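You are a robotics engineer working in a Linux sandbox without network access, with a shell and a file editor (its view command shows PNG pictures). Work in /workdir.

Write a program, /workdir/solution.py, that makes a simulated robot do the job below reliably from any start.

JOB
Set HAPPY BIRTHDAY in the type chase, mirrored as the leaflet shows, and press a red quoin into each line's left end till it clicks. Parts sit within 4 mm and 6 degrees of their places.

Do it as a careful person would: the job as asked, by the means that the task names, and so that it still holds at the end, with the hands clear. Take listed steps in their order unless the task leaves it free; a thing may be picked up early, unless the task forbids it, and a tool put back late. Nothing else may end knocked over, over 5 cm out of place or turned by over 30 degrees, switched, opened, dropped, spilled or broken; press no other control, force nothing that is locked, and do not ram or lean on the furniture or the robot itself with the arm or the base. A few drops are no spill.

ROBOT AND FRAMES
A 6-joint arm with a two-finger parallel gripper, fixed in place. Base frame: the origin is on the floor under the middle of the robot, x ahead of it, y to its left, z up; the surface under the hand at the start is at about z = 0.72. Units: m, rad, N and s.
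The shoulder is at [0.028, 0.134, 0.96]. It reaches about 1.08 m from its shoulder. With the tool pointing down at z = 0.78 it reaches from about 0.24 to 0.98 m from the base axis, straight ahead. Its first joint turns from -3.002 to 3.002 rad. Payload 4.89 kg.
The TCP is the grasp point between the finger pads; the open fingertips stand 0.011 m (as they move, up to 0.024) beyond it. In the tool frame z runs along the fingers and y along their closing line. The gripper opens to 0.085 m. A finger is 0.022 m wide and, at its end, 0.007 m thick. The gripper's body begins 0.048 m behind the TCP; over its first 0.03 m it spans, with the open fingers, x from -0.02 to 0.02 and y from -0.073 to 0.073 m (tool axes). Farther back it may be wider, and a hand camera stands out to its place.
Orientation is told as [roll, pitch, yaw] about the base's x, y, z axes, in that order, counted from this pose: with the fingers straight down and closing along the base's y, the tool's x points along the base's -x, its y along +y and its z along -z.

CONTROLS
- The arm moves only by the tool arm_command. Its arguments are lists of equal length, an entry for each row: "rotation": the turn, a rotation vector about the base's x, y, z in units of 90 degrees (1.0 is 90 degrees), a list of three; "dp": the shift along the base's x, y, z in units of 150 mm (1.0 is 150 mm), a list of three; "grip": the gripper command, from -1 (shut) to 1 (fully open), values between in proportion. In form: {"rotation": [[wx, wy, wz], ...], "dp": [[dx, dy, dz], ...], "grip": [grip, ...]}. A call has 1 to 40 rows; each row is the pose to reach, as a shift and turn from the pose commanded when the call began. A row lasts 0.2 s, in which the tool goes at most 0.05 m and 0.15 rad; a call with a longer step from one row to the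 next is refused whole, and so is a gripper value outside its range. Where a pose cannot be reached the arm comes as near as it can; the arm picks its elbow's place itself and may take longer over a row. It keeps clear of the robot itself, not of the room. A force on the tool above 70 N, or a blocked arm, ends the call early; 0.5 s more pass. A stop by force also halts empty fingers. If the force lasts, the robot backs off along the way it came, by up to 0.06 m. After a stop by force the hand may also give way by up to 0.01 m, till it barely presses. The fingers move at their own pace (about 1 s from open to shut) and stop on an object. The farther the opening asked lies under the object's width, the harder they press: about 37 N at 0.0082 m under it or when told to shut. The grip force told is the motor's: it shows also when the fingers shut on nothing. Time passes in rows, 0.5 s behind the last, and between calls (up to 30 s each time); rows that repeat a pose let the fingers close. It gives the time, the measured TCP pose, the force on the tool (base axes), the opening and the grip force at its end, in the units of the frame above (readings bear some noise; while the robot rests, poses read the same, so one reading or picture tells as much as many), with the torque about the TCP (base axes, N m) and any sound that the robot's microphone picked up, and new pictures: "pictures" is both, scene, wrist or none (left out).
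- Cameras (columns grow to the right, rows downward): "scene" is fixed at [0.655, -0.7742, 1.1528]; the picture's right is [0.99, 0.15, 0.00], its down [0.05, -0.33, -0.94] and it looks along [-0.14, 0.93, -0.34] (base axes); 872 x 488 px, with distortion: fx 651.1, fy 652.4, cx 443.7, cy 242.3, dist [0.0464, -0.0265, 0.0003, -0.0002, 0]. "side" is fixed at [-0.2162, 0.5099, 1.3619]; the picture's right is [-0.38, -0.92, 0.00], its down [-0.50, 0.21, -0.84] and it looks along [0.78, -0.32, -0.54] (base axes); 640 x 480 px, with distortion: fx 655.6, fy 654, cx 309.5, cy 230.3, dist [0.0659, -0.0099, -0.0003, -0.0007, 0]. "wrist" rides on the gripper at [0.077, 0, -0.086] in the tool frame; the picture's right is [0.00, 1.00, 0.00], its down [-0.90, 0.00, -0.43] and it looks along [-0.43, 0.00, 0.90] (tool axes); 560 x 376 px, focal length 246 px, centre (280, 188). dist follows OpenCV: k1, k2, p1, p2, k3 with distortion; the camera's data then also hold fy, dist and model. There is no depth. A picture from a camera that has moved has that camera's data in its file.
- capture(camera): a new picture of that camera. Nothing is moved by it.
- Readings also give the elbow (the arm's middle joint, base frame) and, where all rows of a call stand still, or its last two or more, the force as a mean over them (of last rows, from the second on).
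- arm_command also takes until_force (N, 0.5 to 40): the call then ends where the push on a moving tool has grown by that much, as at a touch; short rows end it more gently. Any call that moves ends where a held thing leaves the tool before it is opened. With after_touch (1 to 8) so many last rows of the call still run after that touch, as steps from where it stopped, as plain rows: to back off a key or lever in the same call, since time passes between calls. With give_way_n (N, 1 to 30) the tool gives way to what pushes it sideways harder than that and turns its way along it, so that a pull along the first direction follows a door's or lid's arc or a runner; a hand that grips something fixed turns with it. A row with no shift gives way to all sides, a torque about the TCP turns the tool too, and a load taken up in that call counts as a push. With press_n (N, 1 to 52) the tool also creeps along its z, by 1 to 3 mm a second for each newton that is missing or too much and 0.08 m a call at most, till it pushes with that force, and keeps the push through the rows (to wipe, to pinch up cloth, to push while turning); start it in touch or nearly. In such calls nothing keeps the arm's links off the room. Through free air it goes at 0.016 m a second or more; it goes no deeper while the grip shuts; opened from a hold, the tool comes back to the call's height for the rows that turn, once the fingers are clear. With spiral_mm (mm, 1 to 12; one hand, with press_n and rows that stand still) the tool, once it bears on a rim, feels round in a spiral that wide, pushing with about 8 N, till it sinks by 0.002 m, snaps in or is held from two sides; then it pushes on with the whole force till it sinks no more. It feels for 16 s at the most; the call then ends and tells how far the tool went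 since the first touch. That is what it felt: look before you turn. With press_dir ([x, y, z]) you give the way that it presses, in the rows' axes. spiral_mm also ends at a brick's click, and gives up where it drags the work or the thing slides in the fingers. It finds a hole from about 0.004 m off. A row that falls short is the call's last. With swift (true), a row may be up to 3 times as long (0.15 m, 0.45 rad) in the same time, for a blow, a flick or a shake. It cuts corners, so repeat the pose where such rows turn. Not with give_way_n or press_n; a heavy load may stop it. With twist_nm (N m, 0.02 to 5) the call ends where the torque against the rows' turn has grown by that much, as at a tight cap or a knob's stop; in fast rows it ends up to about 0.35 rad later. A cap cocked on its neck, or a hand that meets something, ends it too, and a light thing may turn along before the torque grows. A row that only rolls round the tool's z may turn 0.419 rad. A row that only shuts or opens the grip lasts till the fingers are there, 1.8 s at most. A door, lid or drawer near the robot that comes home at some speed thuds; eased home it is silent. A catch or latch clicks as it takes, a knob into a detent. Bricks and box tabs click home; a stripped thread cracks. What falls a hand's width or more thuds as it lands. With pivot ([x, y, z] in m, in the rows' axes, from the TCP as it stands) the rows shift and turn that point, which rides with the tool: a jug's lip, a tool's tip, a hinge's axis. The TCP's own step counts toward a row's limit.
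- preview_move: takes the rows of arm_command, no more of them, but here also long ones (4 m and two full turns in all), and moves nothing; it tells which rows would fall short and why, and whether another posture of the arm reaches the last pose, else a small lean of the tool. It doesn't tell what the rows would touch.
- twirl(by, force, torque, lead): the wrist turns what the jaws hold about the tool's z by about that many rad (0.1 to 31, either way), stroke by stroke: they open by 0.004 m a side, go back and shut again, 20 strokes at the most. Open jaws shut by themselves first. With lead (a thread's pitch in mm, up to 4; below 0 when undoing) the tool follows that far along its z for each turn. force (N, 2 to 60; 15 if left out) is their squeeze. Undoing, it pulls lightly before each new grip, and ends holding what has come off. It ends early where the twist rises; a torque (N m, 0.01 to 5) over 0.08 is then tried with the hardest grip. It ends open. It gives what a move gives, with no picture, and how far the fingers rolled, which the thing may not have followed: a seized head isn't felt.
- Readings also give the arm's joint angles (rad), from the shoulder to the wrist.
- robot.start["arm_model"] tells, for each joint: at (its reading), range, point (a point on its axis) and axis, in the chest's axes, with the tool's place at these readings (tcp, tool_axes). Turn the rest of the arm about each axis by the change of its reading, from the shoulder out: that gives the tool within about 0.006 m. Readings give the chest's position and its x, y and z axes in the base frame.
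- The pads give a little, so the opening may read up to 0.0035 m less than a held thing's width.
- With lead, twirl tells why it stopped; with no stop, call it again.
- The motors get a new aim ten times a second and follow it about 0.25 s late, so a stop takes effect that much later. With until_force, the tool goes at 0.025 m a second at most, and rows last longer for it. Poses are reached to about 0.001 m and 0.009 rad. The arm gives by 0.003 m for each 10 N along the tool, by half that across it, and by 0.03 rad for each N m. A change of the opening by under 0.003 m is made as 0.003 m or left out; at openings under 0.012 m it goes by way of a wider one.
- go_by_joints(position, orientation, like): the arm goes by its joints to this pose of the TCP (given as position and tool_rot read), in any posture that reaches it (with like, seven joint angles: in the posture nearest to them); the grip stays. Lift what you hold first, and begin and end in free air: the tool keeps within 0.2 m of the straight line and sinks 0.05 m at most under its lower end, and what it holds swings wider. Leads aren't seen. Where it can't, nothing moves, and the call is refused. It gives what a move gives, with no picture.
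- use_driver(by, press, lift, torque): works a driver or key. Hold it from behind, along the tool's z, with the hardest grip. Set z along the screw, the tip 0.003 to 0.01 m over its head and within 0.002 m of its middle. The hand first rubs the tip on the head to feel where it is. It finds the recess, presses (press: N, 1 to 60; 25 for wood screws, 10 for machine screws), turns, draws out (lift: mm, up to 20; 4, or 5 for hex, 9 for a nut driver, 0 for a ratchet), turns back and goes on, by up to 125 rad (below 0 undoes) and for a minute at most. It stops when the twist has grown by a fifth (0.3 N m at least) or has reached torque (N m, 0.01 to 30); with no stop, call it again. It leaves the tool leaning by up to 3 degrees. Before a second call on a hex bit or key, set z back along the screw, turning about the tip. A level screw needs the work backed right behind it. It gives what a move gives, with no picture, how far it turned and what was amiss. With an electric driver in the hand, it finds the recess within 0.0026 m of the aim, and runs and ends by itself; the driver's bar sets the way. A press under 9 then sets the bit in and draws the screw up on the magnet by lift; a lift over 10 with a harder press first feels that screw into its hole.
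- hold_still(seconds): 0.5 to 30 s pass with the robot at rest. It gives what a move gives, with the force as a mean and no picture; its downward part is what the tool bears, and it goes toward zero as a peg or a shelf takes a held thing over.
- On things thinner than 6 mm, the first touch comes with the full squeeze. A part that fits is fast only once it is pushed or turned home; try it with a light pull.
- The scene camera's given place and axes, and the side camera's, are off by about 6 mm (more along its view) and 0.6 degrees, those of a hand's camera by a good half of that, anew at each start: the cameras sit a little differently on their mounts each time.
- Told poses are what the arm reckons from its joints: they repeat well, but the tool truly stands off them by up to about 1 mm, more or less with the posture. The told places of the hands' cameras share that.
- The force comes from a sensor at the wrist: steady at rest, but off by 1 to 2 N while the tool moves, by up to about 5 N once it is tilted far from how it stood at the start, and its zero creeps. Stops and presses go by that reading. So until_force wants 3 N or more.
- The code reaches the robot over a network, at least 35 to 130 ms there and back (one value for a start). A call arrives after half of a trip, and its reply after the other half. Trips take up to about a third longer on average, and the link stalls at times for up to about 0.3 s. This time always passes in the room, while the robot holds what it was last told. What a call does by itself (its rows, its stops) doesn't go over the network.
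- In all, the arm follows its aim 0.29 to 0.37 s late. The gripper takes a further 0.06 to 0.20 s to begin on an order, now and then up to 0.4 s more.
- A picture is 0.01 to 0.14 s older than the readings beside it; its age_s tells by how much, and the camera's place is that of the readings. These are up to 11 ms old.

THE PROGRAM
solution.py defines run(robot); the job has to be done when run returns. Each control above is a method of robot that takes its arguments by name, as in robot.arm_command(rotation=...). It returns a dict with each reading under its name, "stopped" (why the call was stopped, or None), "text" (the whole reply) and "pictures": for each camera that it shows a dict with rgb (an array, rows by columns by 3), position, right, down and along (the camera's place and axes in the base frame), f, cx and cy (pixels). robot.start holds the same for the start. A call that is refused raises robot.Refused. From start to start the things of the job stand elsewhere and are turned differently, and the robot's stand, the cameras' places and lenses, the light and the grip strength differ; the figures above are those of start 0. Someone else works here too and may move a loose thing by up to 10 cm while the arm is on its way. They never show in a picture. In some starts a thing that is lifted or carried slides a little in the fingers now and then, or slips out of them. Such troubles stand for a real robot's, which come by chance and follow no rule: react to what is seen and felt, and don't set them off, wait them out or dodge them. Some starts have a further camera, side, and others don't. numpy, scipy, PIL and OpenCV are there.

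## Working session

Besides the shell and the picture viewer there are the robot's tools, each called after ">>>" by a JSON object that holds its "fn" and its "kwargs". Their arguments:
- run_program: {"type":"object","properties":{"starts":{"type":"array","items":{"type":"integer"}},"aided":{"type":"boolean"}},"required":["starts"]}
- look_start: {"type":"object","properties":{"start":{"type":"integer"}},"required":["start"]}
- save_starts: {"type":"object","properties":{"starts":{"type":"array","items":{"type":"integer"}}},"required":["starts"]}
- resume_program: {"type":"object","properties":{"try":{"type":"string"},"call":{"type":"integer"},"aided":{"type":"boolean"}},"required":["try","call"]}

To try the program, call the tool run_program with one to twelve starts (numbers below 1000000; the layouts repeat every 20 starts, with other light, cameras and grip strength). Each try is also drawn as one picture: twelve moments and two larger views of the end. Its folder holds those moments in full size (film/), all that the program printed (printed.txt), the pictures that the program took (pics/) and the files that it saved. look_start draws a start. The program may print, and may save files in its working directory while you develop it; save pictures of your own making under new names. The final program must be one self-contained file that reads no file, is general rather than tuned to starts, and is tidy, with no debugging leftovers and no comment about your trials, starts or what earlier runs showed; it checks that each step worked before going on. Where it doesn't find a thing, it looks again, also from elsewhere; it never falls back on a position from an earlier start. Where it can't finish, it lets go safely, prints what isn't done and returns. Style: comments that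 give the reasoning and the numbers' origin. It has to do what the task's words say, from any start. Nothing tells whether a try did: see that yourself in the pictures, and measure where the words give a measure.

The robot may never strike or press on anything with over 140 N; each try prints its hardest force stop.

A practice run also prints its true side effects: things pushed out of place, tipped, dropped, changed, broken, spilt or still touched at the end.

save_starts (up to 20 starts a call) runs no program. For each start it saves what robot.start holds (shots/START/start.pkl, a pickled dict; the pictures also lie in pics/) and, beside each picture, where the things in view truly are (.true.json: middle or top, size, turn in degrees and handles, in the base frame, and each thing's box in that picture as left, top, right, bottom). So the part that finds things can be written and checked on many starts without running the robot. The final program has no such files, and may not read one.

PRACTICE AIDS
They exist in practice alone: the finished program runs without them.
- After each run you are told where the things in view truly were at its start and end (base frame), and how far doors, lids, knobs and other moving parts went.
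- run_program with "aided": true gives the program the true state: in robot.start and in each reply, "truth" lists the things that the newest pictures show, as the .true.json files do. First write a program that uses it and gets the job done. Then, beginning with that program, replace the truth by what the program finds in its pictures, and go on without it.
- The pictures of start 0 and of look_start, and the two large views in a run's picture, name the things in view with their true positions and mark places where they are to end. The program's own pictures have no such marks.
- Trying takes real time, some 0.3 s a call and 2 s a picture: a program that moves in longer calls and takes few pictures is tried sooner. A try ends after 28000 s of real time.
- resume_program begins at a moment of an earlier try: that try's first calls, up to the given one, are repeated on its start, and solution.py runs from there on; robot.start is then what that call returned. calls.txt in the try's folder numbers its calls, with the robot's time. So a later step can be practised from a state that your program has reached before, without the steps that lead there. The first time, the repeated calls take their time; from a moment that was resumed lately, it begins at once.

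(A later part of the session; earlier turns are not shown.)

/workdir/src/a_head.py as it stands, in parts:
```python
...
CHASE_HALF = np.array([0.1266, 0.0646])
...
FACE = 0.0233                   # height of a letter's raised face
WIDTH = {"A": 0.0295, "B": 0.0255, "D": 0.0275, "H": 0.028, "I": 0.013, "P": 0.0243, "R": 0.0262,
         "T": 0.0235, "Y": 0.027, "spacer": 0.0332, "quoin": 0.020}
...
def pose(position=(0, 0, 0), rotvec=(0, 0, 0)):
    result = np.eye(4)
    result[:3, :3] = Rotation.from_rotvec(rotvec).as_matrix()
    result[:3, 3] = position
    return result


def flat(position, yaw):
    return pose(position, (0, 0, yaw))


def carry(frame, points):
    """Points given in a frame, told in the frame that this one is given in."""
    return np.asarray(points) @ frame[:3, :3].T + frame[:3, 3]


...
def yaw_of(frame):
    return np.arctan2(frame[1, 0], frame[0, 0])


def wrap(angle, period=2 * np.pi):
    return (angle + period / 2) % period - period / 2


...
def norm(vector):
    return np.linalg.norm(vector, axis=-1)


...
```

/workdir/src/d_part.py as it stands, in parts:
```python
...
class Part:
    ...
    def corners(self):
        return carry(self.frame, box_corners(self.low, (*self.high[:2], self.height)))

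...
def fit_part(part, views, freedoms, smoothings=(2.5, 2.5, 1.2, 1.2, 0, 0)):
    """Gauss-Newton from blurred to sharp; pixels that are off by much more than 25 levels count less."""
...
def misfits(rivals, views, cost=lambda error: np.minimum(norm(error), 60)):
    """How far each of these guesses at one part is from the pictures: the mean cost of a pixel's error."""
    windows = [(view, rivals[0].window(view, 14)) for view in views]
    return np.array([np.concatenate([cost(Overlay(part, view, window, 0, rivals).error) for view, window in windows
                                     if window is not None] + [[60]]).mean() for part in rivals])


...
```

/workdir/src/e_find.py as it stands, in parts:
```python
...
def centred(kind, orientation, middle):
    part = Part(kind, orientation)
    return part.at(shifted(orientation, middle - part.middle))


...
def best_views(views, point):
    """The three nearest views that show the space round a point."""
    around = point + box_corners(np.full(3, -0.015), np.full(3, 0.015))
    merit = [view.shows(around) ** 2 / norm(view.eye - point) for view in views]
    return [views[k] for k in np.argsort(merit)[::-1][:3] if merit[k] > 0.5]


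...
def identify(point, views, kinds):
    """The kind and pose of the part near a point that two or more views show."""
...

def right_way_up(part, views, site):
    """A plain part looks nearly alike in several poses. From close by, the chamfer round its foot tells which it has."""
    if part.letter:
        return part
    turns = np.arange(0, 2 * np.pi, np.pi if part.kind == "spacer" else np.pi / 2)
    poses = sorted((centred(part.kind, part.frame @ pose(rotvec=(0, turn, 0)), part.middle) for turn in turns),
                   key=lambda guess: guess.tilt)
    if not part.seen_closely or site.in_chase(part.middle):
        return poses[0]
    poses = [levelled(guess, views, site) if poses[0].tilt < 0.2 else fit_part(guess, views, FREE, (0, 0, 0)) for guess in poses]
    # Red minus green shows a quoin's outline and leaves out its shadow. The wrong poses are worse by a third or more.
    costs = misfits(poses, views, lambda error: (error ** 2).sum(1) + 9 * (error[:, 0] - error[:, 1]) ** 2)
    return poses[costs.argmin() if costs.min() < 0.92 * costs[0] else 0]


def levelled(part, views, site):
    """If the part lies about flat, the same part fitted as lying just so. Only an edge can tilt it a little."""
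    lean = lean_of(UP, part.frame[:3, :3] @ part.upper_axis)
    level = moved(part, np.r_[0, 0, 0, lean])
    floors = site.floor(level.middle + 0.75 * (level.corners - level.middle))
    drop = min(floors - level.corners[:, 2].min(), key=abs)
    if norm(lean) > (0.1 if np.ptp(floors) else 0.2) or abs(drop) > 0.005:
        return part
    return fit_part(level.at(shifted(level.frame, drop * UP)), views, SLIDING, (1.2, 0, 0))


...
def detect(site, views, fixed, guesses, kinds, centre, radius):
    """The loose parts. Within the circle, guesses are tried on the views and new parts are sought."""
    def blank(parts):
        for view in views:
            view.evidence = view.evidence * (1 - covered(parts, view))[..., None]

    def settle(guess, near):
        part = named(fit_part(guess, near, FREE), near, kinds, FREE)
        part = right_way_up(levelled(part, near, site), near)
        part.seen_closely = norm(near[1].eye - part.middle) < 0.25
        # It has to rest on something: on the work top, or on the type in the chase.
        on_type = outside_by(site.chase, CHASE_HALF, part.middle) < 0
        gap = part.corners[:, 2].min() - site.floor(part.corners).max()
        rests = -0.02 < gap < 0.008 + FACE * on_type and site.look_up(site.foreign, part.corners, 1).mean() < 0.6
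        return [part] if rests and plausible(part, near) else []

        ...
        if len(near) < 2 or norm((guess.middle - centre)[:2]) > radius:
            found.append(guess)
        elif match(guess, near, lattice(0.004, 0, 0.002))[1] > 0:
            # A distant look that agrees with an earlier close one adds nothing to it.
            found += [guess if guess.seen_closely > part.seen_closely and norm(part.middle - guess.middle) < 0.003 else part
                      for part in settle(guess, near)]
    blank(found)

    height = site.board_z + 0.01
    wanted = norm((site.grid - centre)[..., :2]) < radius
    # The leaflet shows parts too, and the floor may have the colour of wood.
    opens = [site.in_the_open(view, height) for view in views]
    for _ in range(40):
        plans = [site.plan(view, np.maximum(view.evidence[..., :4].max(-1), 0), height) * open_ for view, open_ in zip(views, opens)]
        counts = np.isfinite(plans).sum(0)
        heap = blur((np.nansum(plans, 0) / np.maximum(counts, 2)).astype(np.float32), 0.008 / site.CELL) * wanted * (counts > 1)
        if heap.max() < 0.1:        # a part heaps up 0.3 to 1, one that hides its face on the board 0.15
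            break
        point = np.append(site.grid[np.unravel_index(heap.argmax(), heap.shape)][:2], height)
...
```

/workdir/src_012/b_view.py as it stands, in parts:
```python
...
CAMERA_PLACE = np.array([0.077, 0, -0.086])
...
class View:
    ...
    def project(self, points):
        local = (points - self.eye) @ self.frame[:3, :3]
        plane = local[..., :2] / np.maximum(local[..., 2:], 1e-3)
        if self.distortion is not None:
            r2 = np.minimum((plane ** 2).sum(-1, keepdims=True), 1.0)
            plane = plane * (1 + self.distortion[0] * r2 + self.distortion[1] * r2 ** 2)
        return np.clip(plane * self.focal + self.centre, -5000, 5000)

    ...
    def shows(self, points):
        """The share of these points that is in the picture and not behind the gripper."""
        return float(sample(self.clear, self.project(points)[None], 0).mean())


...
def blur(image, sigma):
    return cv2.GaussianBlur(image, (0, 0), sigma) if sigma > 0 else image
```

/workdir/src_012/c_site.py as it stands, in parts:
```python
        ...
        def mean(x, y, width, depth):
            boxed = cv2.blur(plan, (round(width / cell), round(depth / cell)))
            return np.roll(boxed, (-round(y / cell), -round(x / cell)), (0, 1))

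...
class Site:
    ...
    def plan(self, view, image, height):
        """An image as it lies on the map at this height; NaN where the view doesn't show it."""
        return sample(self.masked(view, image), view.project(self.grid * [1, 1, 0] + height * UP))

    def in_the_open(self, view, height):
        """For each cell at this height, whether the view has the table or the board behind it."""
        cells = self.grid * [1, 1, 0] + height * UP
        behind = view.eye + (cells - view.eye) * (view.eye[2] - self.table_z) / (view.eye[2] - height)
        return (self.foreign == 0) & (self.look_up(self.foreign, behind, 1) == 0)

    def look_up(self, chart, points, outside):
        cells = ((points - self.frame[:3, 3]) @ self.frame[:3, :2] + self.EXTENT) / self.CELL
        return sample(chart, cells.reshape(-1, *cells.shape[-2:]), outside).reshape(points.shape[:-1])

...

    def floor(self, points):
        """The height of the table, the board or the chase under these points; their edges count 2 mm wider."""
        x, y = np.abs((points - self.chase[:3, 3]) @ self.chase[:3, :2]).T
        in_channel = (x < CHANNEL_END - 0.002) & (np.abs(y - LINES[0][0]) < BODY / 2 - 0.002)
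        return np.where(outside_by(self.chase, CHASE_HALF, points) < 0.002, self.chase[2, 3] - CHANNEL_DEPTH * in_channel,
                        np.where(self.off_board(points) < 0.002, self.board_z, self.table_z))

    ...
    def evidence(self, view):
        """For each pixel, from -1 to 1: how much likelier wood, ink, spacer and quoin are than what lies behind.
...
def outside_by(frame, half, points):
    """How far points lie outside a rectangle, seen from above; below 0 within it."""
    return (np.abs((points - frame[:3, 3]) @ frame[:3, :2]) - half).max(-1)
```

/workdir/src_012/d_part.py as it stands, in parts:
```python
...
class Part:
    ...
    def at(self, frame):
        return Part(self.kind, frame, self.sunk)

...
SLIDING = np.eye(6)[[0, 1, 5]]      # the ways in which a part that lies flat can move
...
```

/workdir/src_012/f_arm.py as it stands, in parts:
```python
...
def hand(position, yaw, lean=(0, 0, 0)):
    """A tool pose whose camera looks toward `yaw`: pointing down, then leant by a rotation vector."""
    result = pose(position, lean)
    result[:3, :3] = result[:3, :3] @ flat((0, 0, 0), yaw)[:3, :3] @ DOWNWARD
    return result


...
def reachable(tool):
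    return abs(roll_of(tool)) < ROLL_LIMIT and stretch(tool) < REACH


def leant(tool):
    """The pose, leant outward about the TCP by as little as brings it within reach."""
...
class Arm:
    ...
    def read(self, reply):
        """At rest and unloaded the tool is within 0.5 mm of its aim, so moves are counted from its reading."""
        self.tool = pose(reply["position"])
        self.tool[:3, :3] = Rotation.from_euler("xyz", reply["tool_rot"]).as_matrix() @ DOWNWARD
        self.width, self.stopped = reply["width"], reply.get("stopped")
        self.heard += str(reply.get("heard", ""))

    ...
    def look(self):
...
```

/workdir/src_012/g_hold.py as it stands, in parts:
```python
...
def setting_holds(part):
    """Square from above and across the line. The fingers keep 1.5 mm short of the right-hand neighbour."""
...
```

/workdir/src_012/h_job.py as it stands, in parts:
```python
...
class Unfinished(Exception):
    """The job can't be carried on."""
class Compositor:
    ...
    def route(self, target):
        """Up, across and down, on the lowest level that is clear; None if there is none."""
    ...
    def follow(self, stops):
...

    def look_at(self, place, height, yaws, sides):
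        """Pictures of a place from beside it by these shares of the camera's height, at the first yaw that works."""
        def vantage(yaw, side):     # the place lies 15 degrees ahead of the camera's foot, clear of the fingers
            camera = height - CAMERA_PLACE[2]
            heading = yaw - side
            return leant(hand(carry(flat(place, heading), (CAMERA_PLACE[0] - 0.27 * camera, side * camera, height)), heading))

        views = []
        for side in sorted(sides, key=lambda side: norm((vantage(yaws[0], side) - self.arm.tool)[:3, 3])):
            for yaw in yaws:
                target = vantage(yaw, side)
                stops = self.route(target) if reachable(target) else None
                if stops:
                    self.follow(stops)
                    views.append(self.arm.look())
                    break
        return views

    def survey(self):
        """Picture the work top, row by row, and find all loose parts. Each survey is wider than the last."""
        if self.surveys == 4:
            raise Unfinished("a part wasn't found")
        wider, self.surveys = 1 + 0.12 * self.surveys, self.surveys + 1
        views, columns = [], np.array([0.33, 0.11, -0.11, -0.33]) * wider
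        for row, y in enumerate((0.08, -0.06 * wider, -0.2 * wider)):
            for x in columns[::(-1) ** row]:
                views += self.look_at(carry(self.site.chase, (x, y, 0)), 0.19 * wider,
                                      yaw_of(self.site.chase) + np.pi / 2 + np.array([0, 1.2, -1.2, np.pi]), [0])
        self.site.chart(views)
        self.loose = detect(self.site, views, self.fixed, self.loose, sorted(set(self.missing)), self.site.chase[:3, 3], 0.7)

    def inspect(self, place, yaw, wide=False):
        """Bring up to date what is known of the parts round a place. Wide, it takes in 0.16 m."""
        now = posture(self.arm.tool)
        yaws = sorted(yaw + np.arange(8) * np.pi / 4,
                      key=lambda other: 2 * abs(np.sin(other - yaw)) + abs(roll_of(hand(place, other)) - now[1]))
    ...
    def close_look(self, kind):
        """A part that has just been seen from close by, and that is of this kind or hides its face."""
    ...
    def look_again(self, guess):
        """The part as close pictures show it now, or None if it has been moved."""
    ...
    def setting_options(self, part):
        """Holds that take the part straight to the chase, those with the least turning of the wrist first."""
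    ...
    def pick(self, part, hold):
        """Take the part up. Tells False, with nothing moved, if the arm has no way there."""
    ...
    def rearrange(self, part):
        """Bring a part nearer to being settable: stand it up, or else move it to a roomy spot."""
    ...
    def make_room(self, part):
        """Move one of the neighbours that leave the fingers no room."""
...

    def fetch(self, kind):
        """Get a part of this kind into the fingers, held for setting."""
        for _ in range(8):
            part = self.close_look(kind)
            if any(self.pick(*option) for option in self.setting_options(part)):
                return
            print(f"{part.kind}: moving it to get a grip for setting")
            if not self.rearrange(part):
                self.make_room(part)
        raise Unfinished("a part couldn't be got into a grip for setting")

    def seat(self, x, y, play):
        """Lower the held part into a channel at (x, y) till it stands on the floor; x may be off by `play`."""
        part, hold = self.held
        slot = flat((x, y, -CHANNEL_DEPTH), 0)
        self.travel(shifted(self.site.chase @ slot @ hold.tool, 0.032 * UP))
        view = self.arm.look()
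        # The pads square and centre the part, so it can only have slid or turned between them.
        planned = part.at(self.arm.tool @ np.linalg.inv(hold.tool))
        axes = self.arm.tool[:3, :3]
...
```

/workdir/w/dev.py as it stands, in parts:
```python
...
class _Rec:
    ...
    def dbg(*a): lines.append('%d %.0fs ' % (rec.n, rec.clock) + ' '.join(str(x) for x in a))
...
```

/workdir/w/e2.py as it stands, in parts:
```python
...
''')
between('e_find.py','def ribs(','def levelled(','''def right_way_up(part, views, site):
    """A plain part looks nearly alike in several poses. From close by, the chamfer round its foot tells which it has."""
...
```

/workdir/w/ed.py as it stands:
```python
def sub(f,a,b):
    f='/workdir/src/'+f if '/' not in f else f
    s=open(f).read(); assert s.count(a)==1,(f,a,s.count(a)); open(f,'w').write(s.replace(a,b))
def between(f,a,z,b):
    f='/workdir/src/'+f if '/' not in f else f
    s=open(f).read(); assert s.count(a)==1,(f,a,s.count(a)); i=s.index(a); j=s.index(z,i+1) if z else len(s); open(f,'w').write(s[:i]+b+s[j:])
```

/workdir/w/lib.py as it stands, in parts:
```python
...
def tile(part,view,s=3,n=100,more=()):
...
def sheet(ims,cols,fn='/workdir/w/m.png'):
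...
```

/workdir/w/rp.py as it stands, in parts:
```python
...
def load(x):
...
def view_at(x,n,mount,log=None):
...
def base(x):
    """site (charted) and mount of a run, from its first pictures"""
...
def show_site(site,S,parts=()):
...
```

```bash
cd /workdir/w; cat > e3.py <<'E'
from ed import *
between('e_find.py','def right_way_up(','def levelled(','''def right_way_up(part, views, site):
    """A plain part looks nearly alike in several poses. Close pictures tell them apart by the chamfer round its foot."""
    if part.letter:
        return part
    turns = np.arange(0, 2 * np.pi, np.pi if part.kind == "spacer" else np.pi / 2)
    poses = sorted((centred(part.kind, part.frame @ pose(rotvec=(0, turn, 0)), part.middle) for turn in turns),
                   key=lambda guess: guess.tilt)
    if poses[0].tilt > 0.01 or not close_to(views, part) or site.over_chase(part.middle):
        return poses[0]
    poses = [fit_part(guess, views, SLIDING, (1.2, 0, 0)) for guess in poses]
    # Red minus green shows a quoin's outline and leaves out its shadow. Its true pose costs a quarter less than the next.
    costs = misfits(poses, views, lambda error: (error ** 2).sum(1) + 9 * (error[:, 0] - error[:, 1]) ** 2)
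    return poses[costs.argmin() if costs.min() < 0.9 * costs[0] else 0]


def close_to(views, part):
    return norm(views[1].eye - part.middle) < 0.25


''')
sub('e_find.py','''        part = right_way_up(levelled(part, near, site), near)
        part.seen_closely = norm(near[1].eye - part.middle) < 0.25
        # It has to rest on something: on the work top, or on the type in the chase.
        on_type = outside_by(site.chase, CHASE_HALF, part.middle) < 0
        gap = part.corners[:, 2].min() - site.floor(part.corners).max()
        rests = -0.02 < gap < 0.008 + FACE * on_type and site.look_up(site.foreign, part.corners, 1).mean() < 0.6
''','''        part = right_way_up(levelled(part, near, site), near, site)
        part.seen_closely = close_to(near, part)
        # It has to rest on something: on the work top, or on the type in the chase.
        gap = part.corners[:, 2].min() - site.floor(part.corners).max()
        rests = -0.02 < gap < 0.008 + FACE * site.over_chase(part.middle) and site.look_up(site.foreign, part.corners, 1).mean() < 0.6
''')
sub('c_site.py','''    def floor(self, points):''','''    def over_chase(self, points):
        return outside_by(self.chase, CHASE_HALF, points) < 0

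    def floor(self, points):''')
between('h_job.py','    def fetch(self, kind):','    def seat(','''    def fetch(self, kind):
        """Get a part of this kind into the fingers, held for setting. What lies loose in the chase is taken out first."""
        for _ in range(10):
            strays = [part for part in self.loose if self.site.over_chase(part.middle)]
            part = self.look_again(strays[0]) if strays else self.close_look(kind)
            if part is None:
                continue
            if not strays and any(self.pick(*option) for option in self.setting_options(part)):
                return
            print(f"{part.kind}: moving it to a free spot first")
            if not self.rearrange(part):
                self.make_room(part)
        raise Unfinished("a part couldn't be got into a grip for setting")

''')
E
python e3.py; grep -h " inspect " ../runs/01[12]*/dbg.txt | awk '{print $4 $5}' | tr -d '()' | awk -F, '{print $1-$2}' | sort -n | uniq -c; grep -n " survey " ../runs/012_start234/dbg.txt | cut -c1-700; cat > s1.py <<'E'
from rp import *
site,m,S,log,txt=base('234'); print(len(S), site.chase[:3,3], np.degrees(yaw_of(site.chase)))
p=np.array([0.087,0.244,0.732]); print(carry(np.linalg.inv(site.chase),p), site.look_up(site.foreign,p[None],1))
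for v in S: print(v.eye, v.project(p), v.shows(p[None]), site.look_up(site.in_the_open(v,0.739).astype(np.uint8),p[None],0))
ims=show_site(site,S); sheet(ims,2)
E
python s1.py 2>&1 | grep -v Warn
```

```text
     39 -1
    323 0
      9 1
2:69 52s survey (16, ['spacer[142, 584, 738] yaw167 tilt0', 'spacer[78, 565, 738] yaw146 tilt0', 'A[353, 325, 730] yaw-76 tilt0', 'H[518, 244, 730] yaw27 tilt0', 'quoin[479, 638, 739] yaw104 tilt0', 'B[513, 421, 739] yaw-79 tilt0', 'quoin[54, 638, 739] yaw13 tilt0', 'H[584, 530, 739] yaw-0 tilt0', 'A[584, 615, 739] yaw0 tilt0', 'P[11, 579, 739] yaw-109 tilt0', 'P[650, 529, 739] yaw-1 tilt0', 'R[624, 381, 737] yaw-56 tilt22', 'D[-13, 522, 739] yaw-4 tilt0', 'Y[78, 401, 739] yaw-103 tilt0', 'T[148, 531, 739] yaw-0 tilt0', 'Y[518, 530, 739] yaw-0 tilt0'])
80:397 428s survey (8, ['H[518, 244, 730] yaw27 tilt0*', 'quoin[479, 638, 739] yaw104 tilt0', 'quoin[54, 639, 739] yaw14 tilt0', 'A[585, 615, 739] yaw-0 tilt0*', 'R[625, 380, 736] yaw-57 tilt21*', 'D[-13, 521, 739] yaw-5 tilt0*', 'Y[78, 401, 739] yaw-104 tilt0*', 'T[148, 530, 739] yaw-0 tilt0*'])
81:455 485s survey (8, ['H[518, 244, 730] yaw27 tilt0*', 'quoin[479, 638, 739] yaw103 tilt0', 'quoin[54, 639, 739] yaw13 tilt0', 'A[585, 615, 739] yaw-0 tilt0*', 'R[625, 380, 736] yaw-57 tilt21*', 'D[-13, 521, 739] yaw-5 tilt0*', 'Y[78, 401, 739] yaw-104 tilt0*', 'T[148, 530, 739] yaw-0 tilt0*'])
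82:513 544s survey (8, ['H[518, 244, 730] yaw27 tilt0*', 'quoin[480, 637, 739] yaw104 tilt0', 'quoin[54, 638, 739] yaw14 tilt0', 'A[585, 615, 739] yaw-0 tilt0*', 'R[625, 380, 736] yaw-57 tilt21*', 'D[-13, 521, 739] yaw-5 tilt0*', 'Y[78, 401, 739] yaw-104 tilt0*', 'T[148, 530, 739] yaw-0 tilt0*'])
  mos=np.nan_to_num(np.nanmedian([site.plan(v,v.rgb,0.725) for v in S],0))
11 [0.333 0.51  0.744] -0.2291831180523293
[-0.245 -0.267 -0.012] [0]
[0.667 0.515 1.018] [1300.364 -461.322] 0.0 [1]
[0.445 0.516 1.018] [ 930.69  -478.738] 0.0 [1]
[0.226 0.517 1.018] [ 534.937 -481.509] 0.0 [1]
[0.006 0.518 1.018] [ 135.871 -475.952] 0.0 [1]
[0.006 0.378 1.018] [ 181.273 -113.674] 0.0 [1]
[0.226 0.377 1.019] [ 452.835 -113.831] 0.0 [1]
[0.446 0.375 1.018] [ 724.346 -114.394] 0.0 [1]
[0.665 0.375 1.018] [1006.971 -113.43 ] 0.0 [1]
[0.665 0.235 1.018] [824.248  78.724] 0.0 [1]
[0.443 0.236 1.017] [623.927  72.935] 0.0 [1]
[0.226 0.237 1.018] [410.963  77.494] 1.0 [1]
```

View /workdir/w/m.png

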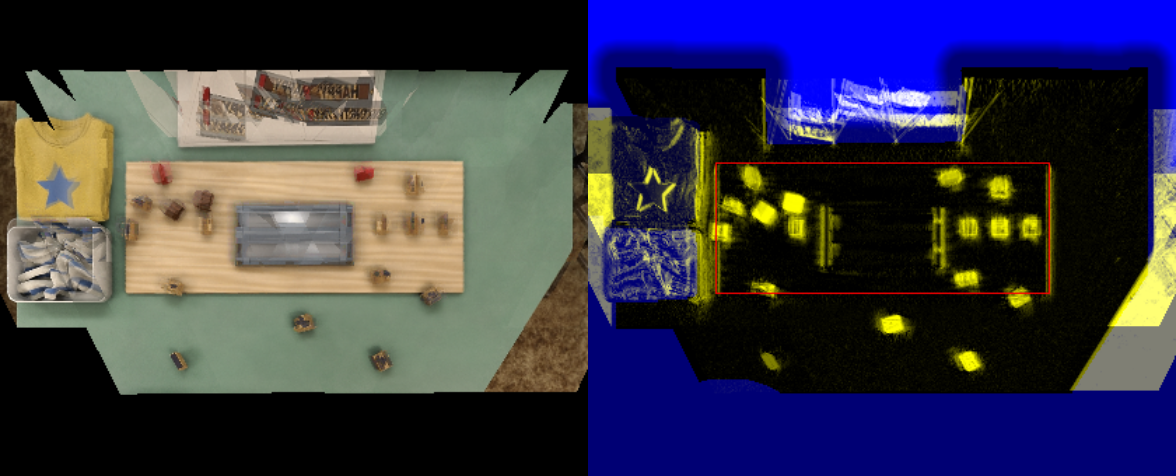

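```bash
cd /workdir/w; cat > e4.py <<'E'
from ed import *
between('e_find.py','''
    height = site.board_z + 0.01
''',None,'''
    for point in glimpses(site, views, centre, radius, 2):
        near = best_views(views, point)
        new = settle(identify(point, near, kinds), near) if len(near) > 1 else []
        found += new
        blank(new)
    return found


def glimpses(site, views, centre, radius, least):
    """Points in the circle where evidence heaps up in at least so many views, the strongest at the time first."""
    height = site.board_z + 0.01
    wanted = norm((site.grid - centre)[..., :2]) < radius
    # The leaflet shows parts too, and the floor may have the colour of wood.
    opens = [site.in_the_open(view, height) for view in views]
    for _ in range(40):
        plans = [site.plan(view, np.maximum(view.evidence[..., :4].max(-1), 0), height) * open_ for view, open_ in zip(views, opens)]
        counts = np.isfinite(plans).sum(0)
        heap = blur((np.nansum(plans, 0) / np.maximum(counts, least)).astype(np.float32), 0.008 / site.CELL) * wanted * (counts >= least)
        if heap.max() < 0.1:        # a part heaps up 0.3 to 1, one that hides its face on the board 0.15
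            return
        point = np.append(site.grid[np.unravel_index(heap.argmax(), heap.shape)][:2], height)
        wanted &= norm((site.grid - point)[..., :2]) > 0.015
        yield point


''')
between('h_job.py','    def look_at(','    def survey(','''    def look_at(self, place, height, yaws, sides):
        """Pictures of a place from beside it by these shares of the camera's height, at the first yaw that works.

        The place lies 15 degrees ahead of the camera's foot, clear of the fingers, or 30 where the hand can't get so near.
        """
        def vantage(side, ahead, yaw):
            camera = height - CAMERA_PLACE[2]
            heading = yaw - side
            return leant(hand(carry(flat(place, heading), (CAMERA_PLACE[0] - ahead * camera, side * camera, height)), heading))

        views = []
        for side in sorted(sides, key=lambda side: norm((vantage(side, 0.27, yaws[0]) - self.arm.tool)[:3, 3])):
            for ahead, yaw in itertools.product((0.27, 0.58), yaws):
                target = vantage(side, ahead, yaw)
                stops = self.route(target) if reachable(target) else None
                if stops:
                    self.follow(stops)
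                    views.append(self.arm.look())
                    break
        return views

''')
sub('h_job.py','''sorted(set(self.missing)), self.site.chase[:3, 3], 0.7)
''','''sorted(set(self.missing)), self.site.chase[:3, 3], 0.7)
        # What only one picture shows, or none clearly, is worth a closer look while parts are lacking.
        for place in itertools.islice(glimpses(self.site, views, self.site.chase[:3, 3], 0.7, 1), 4):
            if len(self.loose) < len(self.missing):
                self.inspect(place, yaw_of(self.site.chase) + np.pi / 2)
''')
E
python e4.py; cat > s2.py <<'E'
from rp import *
import warnings; warnings.simplefilter('ignore')
for x in sys.argv[1:]:
    site,m,S,log,txt=base(x); t=time.time()
    P=detect(site,S,[],[],list(WIDTH),site.chase[:3,3],0.7)
    print(x,len(P),'%.0fs'%(time.time()-t),[(p[:2]*1000).round().tolist() for p in itertools.islice(glimpses(site,S,site.chase[:3,3],0.7,1),8)],flush=True)
E
nproc; (python s2.py 234 225 & python s2.py 227 220 & python s2.py 236 231 & python s2.py 229 235; wait)
```

```text
2
234 16 95s [[92.0, 244.0], [83.0, 256.0], [104.0, 235.0], [89.0, 229.0], [98.0, 259.0], [77.0, 241.0], [456.0, 542.0], [456.0, 479.0]]
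229 17 157s [[684.0, 795.0], [699.0, 798.0], [669.0, 792.0], [681.0, 780.0], [675.0, 807.0], [696.0, 783.0], [556.0, 543.0], [690.0, 810.0]]
227 17 177s [[729.0, 850.0], [717.0, 841.0], [744.0, 853.0], [714.0, 856.0], [732.0, 835.0], [735.0, 865.0], [702.0, 844.0], [720.0, 826.0]]
236 17 243s [[978.0, 153.0], [963.0, 155.0], [993.0, 151.0], [951.0, 164.0], [970.0, 141.0], [985.0, 138.0], [662.0, 20.0], [705.0, 62.0]]
225 16 185s [[142.0, 248.0], [130.0, 239.0], [157.0, 248.0], [145.0, 263.0], [145.0, 233.0], [127.0, 254.0], [160.0, 263.0], [636.0, 801.0]]
235 17 152s [[675.0, 795.0], [687.0, 804.0], [663.0, 786.0], [690.0, 789.0], [672.0, 810.0], [678.0, 780.0], [660.0, 801.0], [555.0, 544.0]]
220 17 179s [[975.0, 157.0], [965.0, 168.0], [988.0, 149.0], [952.0, 176.0], [973.0, 142.0], [929.0, 144.0], [967.0, 182.0], [961.0, 151.0]]
231 17 139s [[976.0, 229.0], [991.0, 227.0], [963.0, 238.0], [954.0, 250.0], [961.0, 223.0], [978.0, 244.0], [982.0, 214.0], [948.0, 235.0]]
```

```bash
cd /workdir/w; grep -n "PRINT\|pick\|put_down" ../runs/012_start236/dbg.txt | cut -c1-150 | grep -B1 -A1 PRINT | head -70; echo; grep -n "PRINT\|pick\|put_down\|look_again" ../runs/012_start230/dbg.txt | cut -c1-150 | grep -B2 -A1 PRINT | head -50
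```

```text
22:121 150s pick (False, 'A[360, 169, 735] yaw152 tilt15', [0.0, 0.0, 35.1], 44.8)
23:121 150s PRINT A: moving it to get a grip for setting
24:125 150s pick (False, 'A[360, 169, 735] yaw152 tilt15*', [0.0, 0.0, 31.7], 44.8)
--
31:153 150s pick (False, 'A[360, 169, 735] yaw152 tilt15*', [0.0, 0.0, 36.1], 44.8)
32:159 162s PRINT A: the fingers shut to 18 mm instead of 30
36:183 181s pick (False, 'A[361, 169, 735] yaw152 tilt15', [0.0, 0.0, 35.1], 17.6)
37:187 181s pick (False, 'A[361, 169, 735] yaw152 tilt15', [0.0, 0.0, 35.1], 17.6)
38:187 181s PRINT A: moving it to get a grip for setting
39:191 181s pick (False, 'A[361, 169, 735] yaw152 tilt15*', [0.0, 0.0, 31.7], 17.6)
--
83:347 353s pick (True, 'spacer[457, 497, 737] yaw36 tilt28', [0.0, 0.0, 35.1], 36.0)
91:365 374s PRINT A: moving it to get a grip for setting
92:372 386s pick (True, 'A[652, -134, 734] yaw-142 tilt90*', [11.1, 0.0, 28.0], 36.0)
93:375 390s PRINT B: the part slipped out of the fingers
97:403 429s PRINT Y: moving it to get a grip for setting
98:407 429s pick (False, 'Y[697, -66, 742] yaw173 tilt90*', [-14.5, 0.0, 25.9], 23.6)
--
101:425 448s put_down Y[560, -86, 733] yaw173 tilt90
104:431 452s PRINT B: moving it to get a grip for setting
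105:438 463s pick (True, 'B[561, -86, 732] yaw-29 tilt90*', [-13.1, 0.0, 28.0], 36.0)
--
109:459 487s pick (True, 'B[501, -27, 729] yaw25 tilt0', [0.0, 0.0, 35.1], 36.0)
110:462 491s PRINT B: the part slipped out of the fingers
114:481 517s PRINT R: moving it to get a grip for setting
115:489 538s pick (True, 'R[636, 45, 753] yaw152 tilt55*', [-14.9, 0.0, 25.9], 36.0)
--
183:715 804s pick (True, 'quoin[800, 69, 738] yaw-45 tilt0', [-2.5, 0.0, 35.1], 36.0)
192:738 831s PRINT quoin: moving it to get a grip for setting
193:746 846s pick (True, 'quoin[504, 365, 738] yaw105 tilt90*', [-15.9, 0.0, 28.0], 36.0)
194:753 858s put_down quoin[486, 285, 738] yaw151 tilt0
197:759 862s PRINT quoin: moving it to get a grip for setting
198:766 872s pick (True, 'quoin[487, 285, 738] yaw151 tilt90*', [-15.9, 0.0, 28.0], 36.0)
--
202:786 896s pick (True, 'quoin[426, 228, 738] yaw-74 tilt0', [-2.5, 0.0, 35.1], 36.0)
207:798 910s PRINT quoin: the part doesn't lie in its place
211:818 929s PRINT quoin: moving it to get a grip for setting
212:825 937s pick (True, 'quoin[501, 176, 743] yaw-44 tilt90*', [-26.1, 0.0, 10.0], 36.0)
--
216:845 958s pick (True, 'quoin[443, 240, 738] yaw-45 tilt0', [-2.5, 0.0, 35.1], 36.0)
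217:850 961s PRINT quoin: the part has slid in the fingers
218:855 965s PRINT quoin: the part slipped out of the fingers
222:894 1001s pick (True, 'quoin[441, 241, 738] yaw-45 tilt0', [-2.5, 0.0, 35.1], 36.0)
227:910 1020s PRINT quoin: the part doesn't lie in its place

4:62 90s look_again ('spacer[334, 814, 738] yaw119 tilt0', 'spacer[334, 814, 738] yaw119 tilt0*')
5:69 98s pick (True, 'spacer[334, 814, 738] yaw-61 tilt0', [0.0, 0.0, 35.1], 36.0)
7:75 105s PRINT spacer: the part slipped out of the fingers
10:94 136s look_again ('spacer[424, 691, 743] yaw-0 tilt0', 'spacer[424, 691, 743] yaw-0 tilt0*')
--
66:268 366s look_again ('B[663, 587, 739] yaw81 tilt0', 'B[663, 587, 739] yaw80 tilt0*')
67:275 375s pick (True, 'B[663, 587, 739] yaw80 tilt0', [0.0, 0.0, 35.1], 36.0)
68:281 382s PRINT B: the part slipped out of the fingers
71:300 429s look_again ('Y[397, 624, 747] yaw-103 tilt90', 'A[398, 624, 749] yaw86 tilt90*')
72:300 429s PRINT A: moving it to get a grip for setting
73:307 439s pick (True, 'A[398, 624, 749] yaw86 tilt90*', [-21.1, 0.0, 10.0], 36.0)
74:314 448s put_down A[521, 633, 744] yaw86 tilt90
76:320 452s look_again ('A[521, 633, 744] yaw86 tilt90', 'D[520, 632, 743] yaw-94 tilt90*')
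77:320 452s PRINT D: moving it to get a grip for setting
78:328 466s pick (True, 'D[520, 632, 743] yaw-94 tilt90*', [14.7, 0.0, 24.1], 36.0)
--
98:399 553s pick (True, 'R[490, 527, 736] yaw-125 tilt17', [0.0, 0.0, 35.1], 36.0)
105:417 576s look_again ('T[55, 826, 736] yaw50 tilt25', 'T[55, 826, 737] yaw50 tilt25*')
106:417 576s PRINT T: moving it to get a grip for setting
107:421 576s pick (False, 'T[55, 826, 737] yaw50 tilt25*', [0.0, -7.1, 31.0], 45.3)
--
128:498 669s pick (True, 'D[35, 762, 739] yaw20 tilt0', [0.0, 0.0, 35.1], 36.0)
135:516 689s look_again ('A[583, 765, 739] yaw0 tilt0', 'A[583, 765, 739] yaw-0 tilt0*')
136:516 689s PRINT A: moving it to get a grip for setting
137:520 689s pick (False, 'A[583, 765, 739] yaw-0 tilt0*', [0.0, -3.5, 31.4], 45.0)
--
157:592 775s look_again ('quoin[112, 682, 739] yaw163 tilt0*', 'quoin[112, 682, 739] yaw164 tilt0*')
158:599 784s pick (True, 'quoin[112, 682, 739] yaw-16 tilt0', [-2.5, 0.0, 35.1], 36.0)
159:604 788s PRINT quoin: the part has slid in the fingers
160:611 798s put_down quoin[143, 676, 739] yaw0 tilt0
--
163:624 810s pick (True, 'quoin[144, 676, 739] yaw0 tilt0', [-2.5, 0.0, 35.1], 36.0)
171:647 839s look_again ('quoin[523, 798, 739] yaw3 tilt90*', 'quoin[523, 798, 739] yaw3 tilt0*')
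172:647 839s PRINT quoin: moving it to get a grip for setting
173:654 850s pick (True, 'quoin[523, 798, 739] yaw3 tilt0*', [0.0, -3.6, 31.9], 20.1)
174:657 853s PRINT quoin: the part slipped out of the fingers
177:684 876s look_again ('quoin[523, 723, 739] yaw-176 tilt0', 'quoin[522, 723, 739] yaw-176 tilt0*')
178:691 885s pick (True, 'quoin[522, 723, 739] yaw4 tilt0', [-2.5, 0.0, 35.1], 36.0)
185:720 919s PRINT HAPPY BIRTHDAY is set and both quoins have clicked.
```

```bash
cd /workdir/w; sed -n 20,48p ../runs/012_start236/dbg.txt | cut -c1-140; python c.py 236 118 125 | cut -c1-250; python c.py 236 153 160 | cut -c1-200
```

```text
113 150s look_again ('A[361, 169, 735] yaw152 tilt14', 'A[360, 169, 735] yaw152 tilt15*')
117 150s pick (False, 'A[360, 169, 735] yaw152 tilt15', [0.0, 0.0, 35.1], 44.8)
121 150s pick (False, 'A[360, 169, 735] yaw152 tilt15', [0.0, 0.0, 35.1], 44.8)
121 150s PRINT A: moving it to get a grip for setting
125 150s pick (False, 'A[360, 169, 735] yaw152 tilt15*', [0.0, 0.0, 31.7], 44.8)
129 150s pick (False, 'A[360, 169, 735] yaw152 tilt15*', [0.0, 0.0, 31.1], 44.8)
133 150s pick (False, 'A[360, 169, 735] yaw152 tilt15*', [0.0, 0.0, 31.7], 44.8)
137 150s pick (False, 'A[360, 169, 735] yaw152 tilt15*', [0.0, 0.0, 31.1], 44.8)
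141 150s pick (False, 'A[360, 169, 735] yaw152 tilt15*', [0.0, 0.0, 36.7], 44.8)
145 150s pick (False, 'A[360, 169, 735] yaw152 tilt15*', [0.0, 0.0, 36.1], 44.8)
149 150s pick (False, 'A[360, 169, 735] yaw152 tilt15*', [0.0, 0.0, 36.7], 44.8)
153 150s pick (False, 'A[360, 169, 735] yaw152 tilt15*', [0.0, 0.0, 36.1], 44.8)
159 162s PRINT A: the fingers shut to 18 mm instead of 30
173 174s inspect (15, 15)
179 181s inspect (15, 15)
179 181s look_again ('A[360, 169, 735] yaw152 tilt15*', 'A[361, 169, 735] yaw152 tilt15*')
183 181s pick (False, 'A[361, 169, 735] yaw152 tilt15', [0.0, 0.0, 35.1], 17.6)
187 181s pick (False, 'A[361, 169, 735] yaw152 tilt15', [0.0, 0.0, 35.1], 17.6)
187 181s PRINT A: moving it to get a grip for setting
191 181s pick (False, 'A[361, 169, 735] yaw152 tilt15*', [0.0, 0.0, 31.7], 17.6)
195 181s pick (False, 'A[361, 169, 735] yaw152 tilt15*', [0.0, 0.0, 31.1], 17.6)
199 181s pick (False, 'A[361, 169, 735] yaw152 tilt15*', [0.0, 0.0, 31.7], 17.6)
203 181s pick (False, 'A[361, 169, 735] yaw152 tilt15*', [0.0, 0.0, 31.1], 17.6)
207 181s pick (False, 'A[361, 169, 735] yaw152 tilt15*', [0.0, 0.0, 36.7], 17.6)
211 181s pick (False, 'A[361, 169, 735] yaw152 tilt15*', [0.0, 0.0, 36.1], 17.6)
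215 181s pick (False, 'A[361, 169, 735] yaw152 tilt15*', [0.0, 0.0, 36.7], 17.6)
219 181s pick (False, 'A[361, 169, 735] yaw152 tilt15*', [0.0, 0.0, 36.1], 17.6)
226 196s pick (True, 'A[361, 169, 735] yaw152 tilt15*', [0.0, -5.0, 31.7], 29.6)
233 205s put_down A[397, 256, 738] yaw153 tilt0
118 preview_move True row 6 (row 6: the arm would meet the robot's body; short by 0.014 m and 0.0 rad; no clear posture reaches the last pose from here; it does with the to
119 preview_move True row 6 (row 6: the arm would meet the robot's body; short by 0.014 m and 0.0 rad; no clear posture reaches the last pose from here; it does with the to
120 preview_move True row 6 (row 6: the arm would meet the robot's body; short by 0.014 m and 0.0 rad; no clear posture reaches the last pose from here; it does with the to
121 preview_move True row 6 (row 6: the arm would meet the robot's body; short by 0.014 m and 0.0 rad; no clear posture reaches the last pose from here; it does with the to
122 preview_move True row 5 (row 5: the arm would meet the robot's body; short by 0.011 m and 0.0 rad; no clear posture reaches the last pose from here; it does with the to
123 preview_move True row 5 (row 5: the arm would meet the robot's body; short by 0.011 m and 0.0 rad; no clear posture reaches the last pose from here; it does with the to
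124 preview_move True row 5 (row 5: the arm would meet the robot's body; short by 0.011 m and 0.0 rad; no clear posture reaches the last pose from here; it does with the to
125 preview_move True row 5 (row 5: the arm would meet the robot's body; short by 0.01 m and 0.0 rad; no clear posture reaches the last pose from here; it does with the too
153 preview_move True row 6 (row 6: the arm would meet the robot's body; short by 0.014 m and 0.0 rad; no clear posture reaches the last pose from here; it does with the to
154 preview_move False 
155 preview_move False 
156 13 dp [ 41.9   4.3 -20.6] {} -> [355.  164.1 799.3] [-0.07 -0.25  1.1 ] F [ 0.2 -0.3  0.1] w47.6 t158  
157 2 dp [ -1.    0.4 -18.7] {} -> [353.7 164.8 784. ] [-0.08 -0.26  1.1 ] F [ 1.2  0.1 -0.1] w47.6 t159  
158 8 dp [  4.7   4.2 -26.5] {'until_force': 6} -> [353.6 165.  783.2] [-0.08 -0.26  1.1 ] F [ 1.3 -0.3 -0.5] w47.6 t160  
159 2 dp [0. 0. 0.] {} -> [353.7 165.  782.1] [-0.08 -0.26  1.1 ] F [1.  0.1 0. ] w17.6 t162  
160 2 dp [ 0.   0.  31.4] {} -> [353.5 164.9 814. ] [-0.08 -0.26  1.1 ] F [ 1.1  0.6 -0.7] w17.6 t163  
```

```bash
cd /workdir/w; python - <<'E'
from rp import *
d,log=load('236')
for n in (118,155,156,157,158): print(n,log[n][2].get('text','')[:700],'\n')
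import collections
C=collections.Counter()
for d in glob.glob('/workdir/runs/01[12]*'):
    for name,k,r in pickle.load(open(d+'/log.pkl','rb')):
        if name=='arm_command':
            for key in r:
                C[key]+=1
print(C)
E
```

```text
118 would fall short: row 6 (row 6: the arm would meet the robot's body; short by 0.014 m and 0.0 rad; no clear posture reaches the last pose from here; it does with the tool turned by [-0.227, 0.122, -0.017] rad about the base axes) 

155 every row is in reach 

156 clock: 158.0
position: [0.355, 0.1641, 0.7993]
tool_rot: [-0.071, -0.251, 1.099]
wrist_force: [0.2, -0.3, 0.1]
torque: [0.05, 0.01, 0.03]
width: 0.0476
grasp_force: 0.1
joint angles: [-0.063, 0.028, 0.0, 2.765, 2.96, 1.37, -1.136]
elbow: [0.0719, 0.006, 1.3851]
joints allow a turn about the tool's z of: [4.189, -1.92]
chest position: [0.0002, 0.0001, 0.96]
chest axes: [[1.0, 0.0, 0.0], [0.0, 1.0, 0.0], [0.0, 0.0, 1.0]] 

157 clock: 158.8
position: [0.3537, 0.1648, 0.784]
tool_rot: [-0.079, -0.257, 1.101]
wrist_force: [1.2, 0.1, -0.1]
torque: [-0.01, 0.11, 0.04]
width: 0.0476
grasp_force: 0.1
joint angles: [-0.063, 0.126, 0.0, 2.786, 3.087, 1.368, -1.136]
elbow: [0.114, 0.0039, 1.3821]
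out of reach, approached as far as the arm can: row 1 (row 1: the arm would meet the robot's body; short by 0.004 m and 0.0 rad)
joints allow a turn about the tool's z of: [4.189, -1.92]
chest position: [0.0004, 0.0001, 0.96]
chest axes: [[1.0, 0.0, -0.0002], [0.0, 1.0, 0.0], [0.0002, 0.0, 1.0]] 

158 clock: 159.9
position: [0.3536, 0.165, 0.7832]
tool_rot: [-0.079, -0.258, 1.101]
wrist_force: [1.3, -0.3, -0.5]
torque: [0.07, 0.13, 0.06]
width: 0.0476
grasp_force: 0.1
joint angles: [-0.063, 0.133, 0.0, 2.787, 3.096, 1.367, -1.136]
elbow: [0.1161, 0.003, 1.381]
out of reach, approached as far as the arm can: row 2 (row 2: the arm would meet the robot's body; short by 0.006 m and 0.0 rad)
joints allow a turn about the tool's z of: [0.0, -1.92]
chest position: [0.0002, 0.0001, 0.96]
chest axes: [[1.0, 0.0, 0.0], [0.0, 1.0, 0.0], [0.0, 0.0, 1.0]] 

Counter({'stopped': 5831, 'text': 5831, 'clock': 5831, 'position': 5831, 'tool_rot': 5831, 'wrist_force': 5831, 'torque': 5831, 'width': 5831, 'grasp_force': 5831, 'joint angles': 5831, 'elbow': 5831, "joints allow a turn about the tool's z of": 5831, 'chest position': 5831, 'chest axes': 5831, 'pictures': 5831, 'mean force': 672, 'stopped in row 11': 158, 'stopped in row 10': 150, 'stopped in row 12': 82, 'stopped in row 7': 51, 'stopped in row 9': 49, 'stopped in row 6': 41, 'stopped in row 3': 39, 'stopped in row 8': 37, 'heard': 22, 'stopped in row 5': 21, 'stopped in row 15': 18, 'stopped in row 16': 17, 'stopped in row 4': 10, 'stopped in row 13': 5, 'stopped in row 17': 5, 'stopped in row 2': 2, 'out of reach, approached as far as the arm can': 2, 'stopped in row 14': 1, 'stopped in row 20': 1, 'stopped in row 1': 1})
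```

```bash
cd /workdir/w; cat ../runs/01[12]*/dbg.txt | grep PRINT | cut -d' ' -f4- | sed 's/^[A-Z]:/L:/' | sort | uniq -c | sort -rn; python - <<'E'
import glob,re,collections,numpy as np
S=collections.defaultdict(list)
for d in sorted(glob.glob('/workdir/runs/01[12]*')):
    kind=None
    for l in open(d+'/dbg.txt'):
        g=re.search(r"pick \(True, '(\w+)\[",l)
        if g: kind=g[1]
        g=re.search(r"track_chase \(\[.*\], .*, (-?[\d.]+), ",l)
        if g: S[kind].append(float(g[1]))
for k,v in S.items(): print(k,len(v),np.percentile(v,[0,10,50,90,100]).round(1))
E
```

```text
     41 L: moving it to get a grip for setting
     11 quoin: moving it to get a grip for setting
     10 quoin: the part has slid in the fingers
      9 HAPPY BIRTHDAY is set and both quoins have clicked.
      7 L: the part slipped out of the fingers
      6 quoin: the quoin didn't click
      5 quoin: the part doesn't go into the channel
      5 L: not where it was; looking round
      3 quoin: the part slipped out of the fingers
      3 quoin: the part doesn't lie in its place
      2 spacer: moving it to get a grip for setting
      2 quoin: the fingers have no room round the part
      2 L: the part has slid in the fingers
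      1 spacer: the part slipped out of the fingers
      1 spacer: the part has slid in the fingers
      1 spacer: the fingers shut to 24 mm instead of 36
      1 Not done: quoin didn't succeed. Still to be set: quoin.
      1 Not done: a part wasn't made out. Still to be set: T, H, D, A, Y, quoin, quoin.
      1 Not done: a part wasn't found. Still to be set: I, R, T, H, D, A, Y, quoin, quoin.
      1 Not done: a part couldn't be got into a grip for setting. Still to be set: P, Y, spacer, B, I, R, T, H, D, A, Y, quoin, quoin.
      1 L: the fingers shut to 24 mm instead of 36
      1 L: the fingers shut to 18 mm instead of 30
spacer 30 [-1.2 -0.8 -0.2  0.7  1.1]
H 27 [-1.8 -0.8  0.1  1.1  1.8]
A 27 [-1.5 -1.1 -0.2  1.1  1.2]
P 29 [-1.5 -0.9  0.   0.5  1.1]
Y 26 [-1.  -0.6  0.1  0.8  1.5]
B 14 [-1.  -0.5 -0.1  1.1  1.4]
I 13 [-1.1 -0.6  0.5  1.   1.1]
R 13 [-1.6 -1.3  0.2  0.8  0.9]
T 12 [-0.8 -0.7  0.2  0.9  1.1]
D 12 [-1.1 -0.9 -0.2  0.5  0.7]
quoin 34 [-1.4 -1.2  0.   1.2  1.2]
```

```bash
cd /workdir/w; cat > h1.py <<'E'
from rp import *
import re
ims=[]
for d in sorted(glob.glob('/workdir/runs/01[12]_*')):
    run=d.split('/')[-1]; txt=open(d+'/dbg.txt').read().splitlines(); log=load(run)[1]
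    c,yaw,m=eval([l for l in txt if ' find_chase ' in l][0].split('find_chase ')[1]); m=np.array(m)/1000; chase=flat(np.array(c)/1000,yaw); kind=None; row=[]
    for l in txt:
        g=re.search(r"pick \(True, '(\w+)\[",l)
        if g: kind=g[1]; first=True
        if kind and first and ('has slid' in l or ' track_chase ' in l):
            first=False
            if kind!='quoin' and 'slid' not in l: continue
            n=int(l.split()[0]); v=view_at(run,n,m,log); part=Part(kind,np.eye(4))
            hold=min(setting_holds(part),key=lambda h:abs(wrap(yaw_of(v.tool@np.linalg.inv(h.tool))-yaw)))
            planned=part.at(v.tool@np.linalg.inv(hold.tool)); axes=v.tool[:3,:3]
            fr=np.array([np.r_[axes[:,0],0,0,0],np.r_[0,0,0,axes[:,1]]]); seen=fit_part(planned,[v],fr[:1]); s=(seen.middle-planned.middle)@chase[:3,0]
            t=fit_part(seen,[v],fr).tilt
            row.append('%s%s %.1f t%.2f cam%+d'%('!'*('slid' in l),kind,s*1000,t,np.sign(axes[:,0]@chase[:3,0])))
            if 'slid' in l: ims.append(tile(seen,v,2,130))
    print(run[9:],row)
sheet(ims,5)
E
python h1.py
```

```text
221 ['!B -1.0 t0.17 cam-1', 'quoin -1.0 t0.00 cam+1', 'quoin 0.2 t0.37 cam+1']
227 []
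229 ['!quoin 1.4 t0.03 cam-1', 'quoin 0.6 t0.02 cam-1', 'quoin 0.7 t0.01 cam-1']
231 []
235 ['quoin -1.0 t0.04 cam-1', 'quoin -0.6 t0.02 cam-1', '!quoin -2.0 t0.35 cam+1', 'quoin 1.3 t0.09 cam+1']
220 ['quoin -1.2 t0.23 cam-1', 'quoin -0.4 t0.21 cam-1', '!quoin -0.6 t0.35 cam+1', 'quoin -0.9 t0.31 cam+1', 'quoin -1.2 t0.31 cam+1', 'quoin -0.5 t0.37 cam+1', 'quoin 0.0 t0.29 cam+1']
224 ['!B -0.1 t0.15 cam-1', 'quoin 0.1 t0.06 cam-1', 'quoin 0.6 t0.04 cam-1']
226 ['quoin -1.4 t0.01 cam+1', 'quoin -1.0 t0.01 cam+1']
230 ['!quoin 1.5 t0.03 cam-1', 'quoin -0.6 t0.06 cam-1', 'quoin 1.1 t0.11 cam+1']
232 ['quoin -0.1 t0.02 cam-1', 'quoin 0.3 t0.04 cam-1']
233 ['quoin -0.7 t0.00 cam+1', '!quoin 1.9 t0.03 cam-1', 'quoin 0.5 t0.05 cam-1']
234 ['!spacer 2.1 t0.03 cam-1']
236 ['quoin 0.7 t0.07 cam-1', 'quoin -0.5 t0.02 cam+1', '!quoin -2.6 t0.25 cam-1', 'quoin 1.3 t0.01 cam+1']
247 ['quoin 0.1 t0.05 cam-1', 'quoin -1.2 t0.23 cam-1', '!quoin -1.8 t0.24 cam-1', 'quoin -1.3 t0.23 cam-1', '!quoin 3.0 t0.03 cam+1', 'quoin 1.2 t0.00 cam+1', '!quoin -2.0 t0.25 cam-1', 'quoin -0.5 t0.25 cam-1', 'quoin -0.6 t0.22 cam-1', '!quoin 2.7 t0.07 cam+1']
251 ['quoin 0.2 t0.04 cam-1', 'quoin -0.0 t0.04 cam-1']
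```

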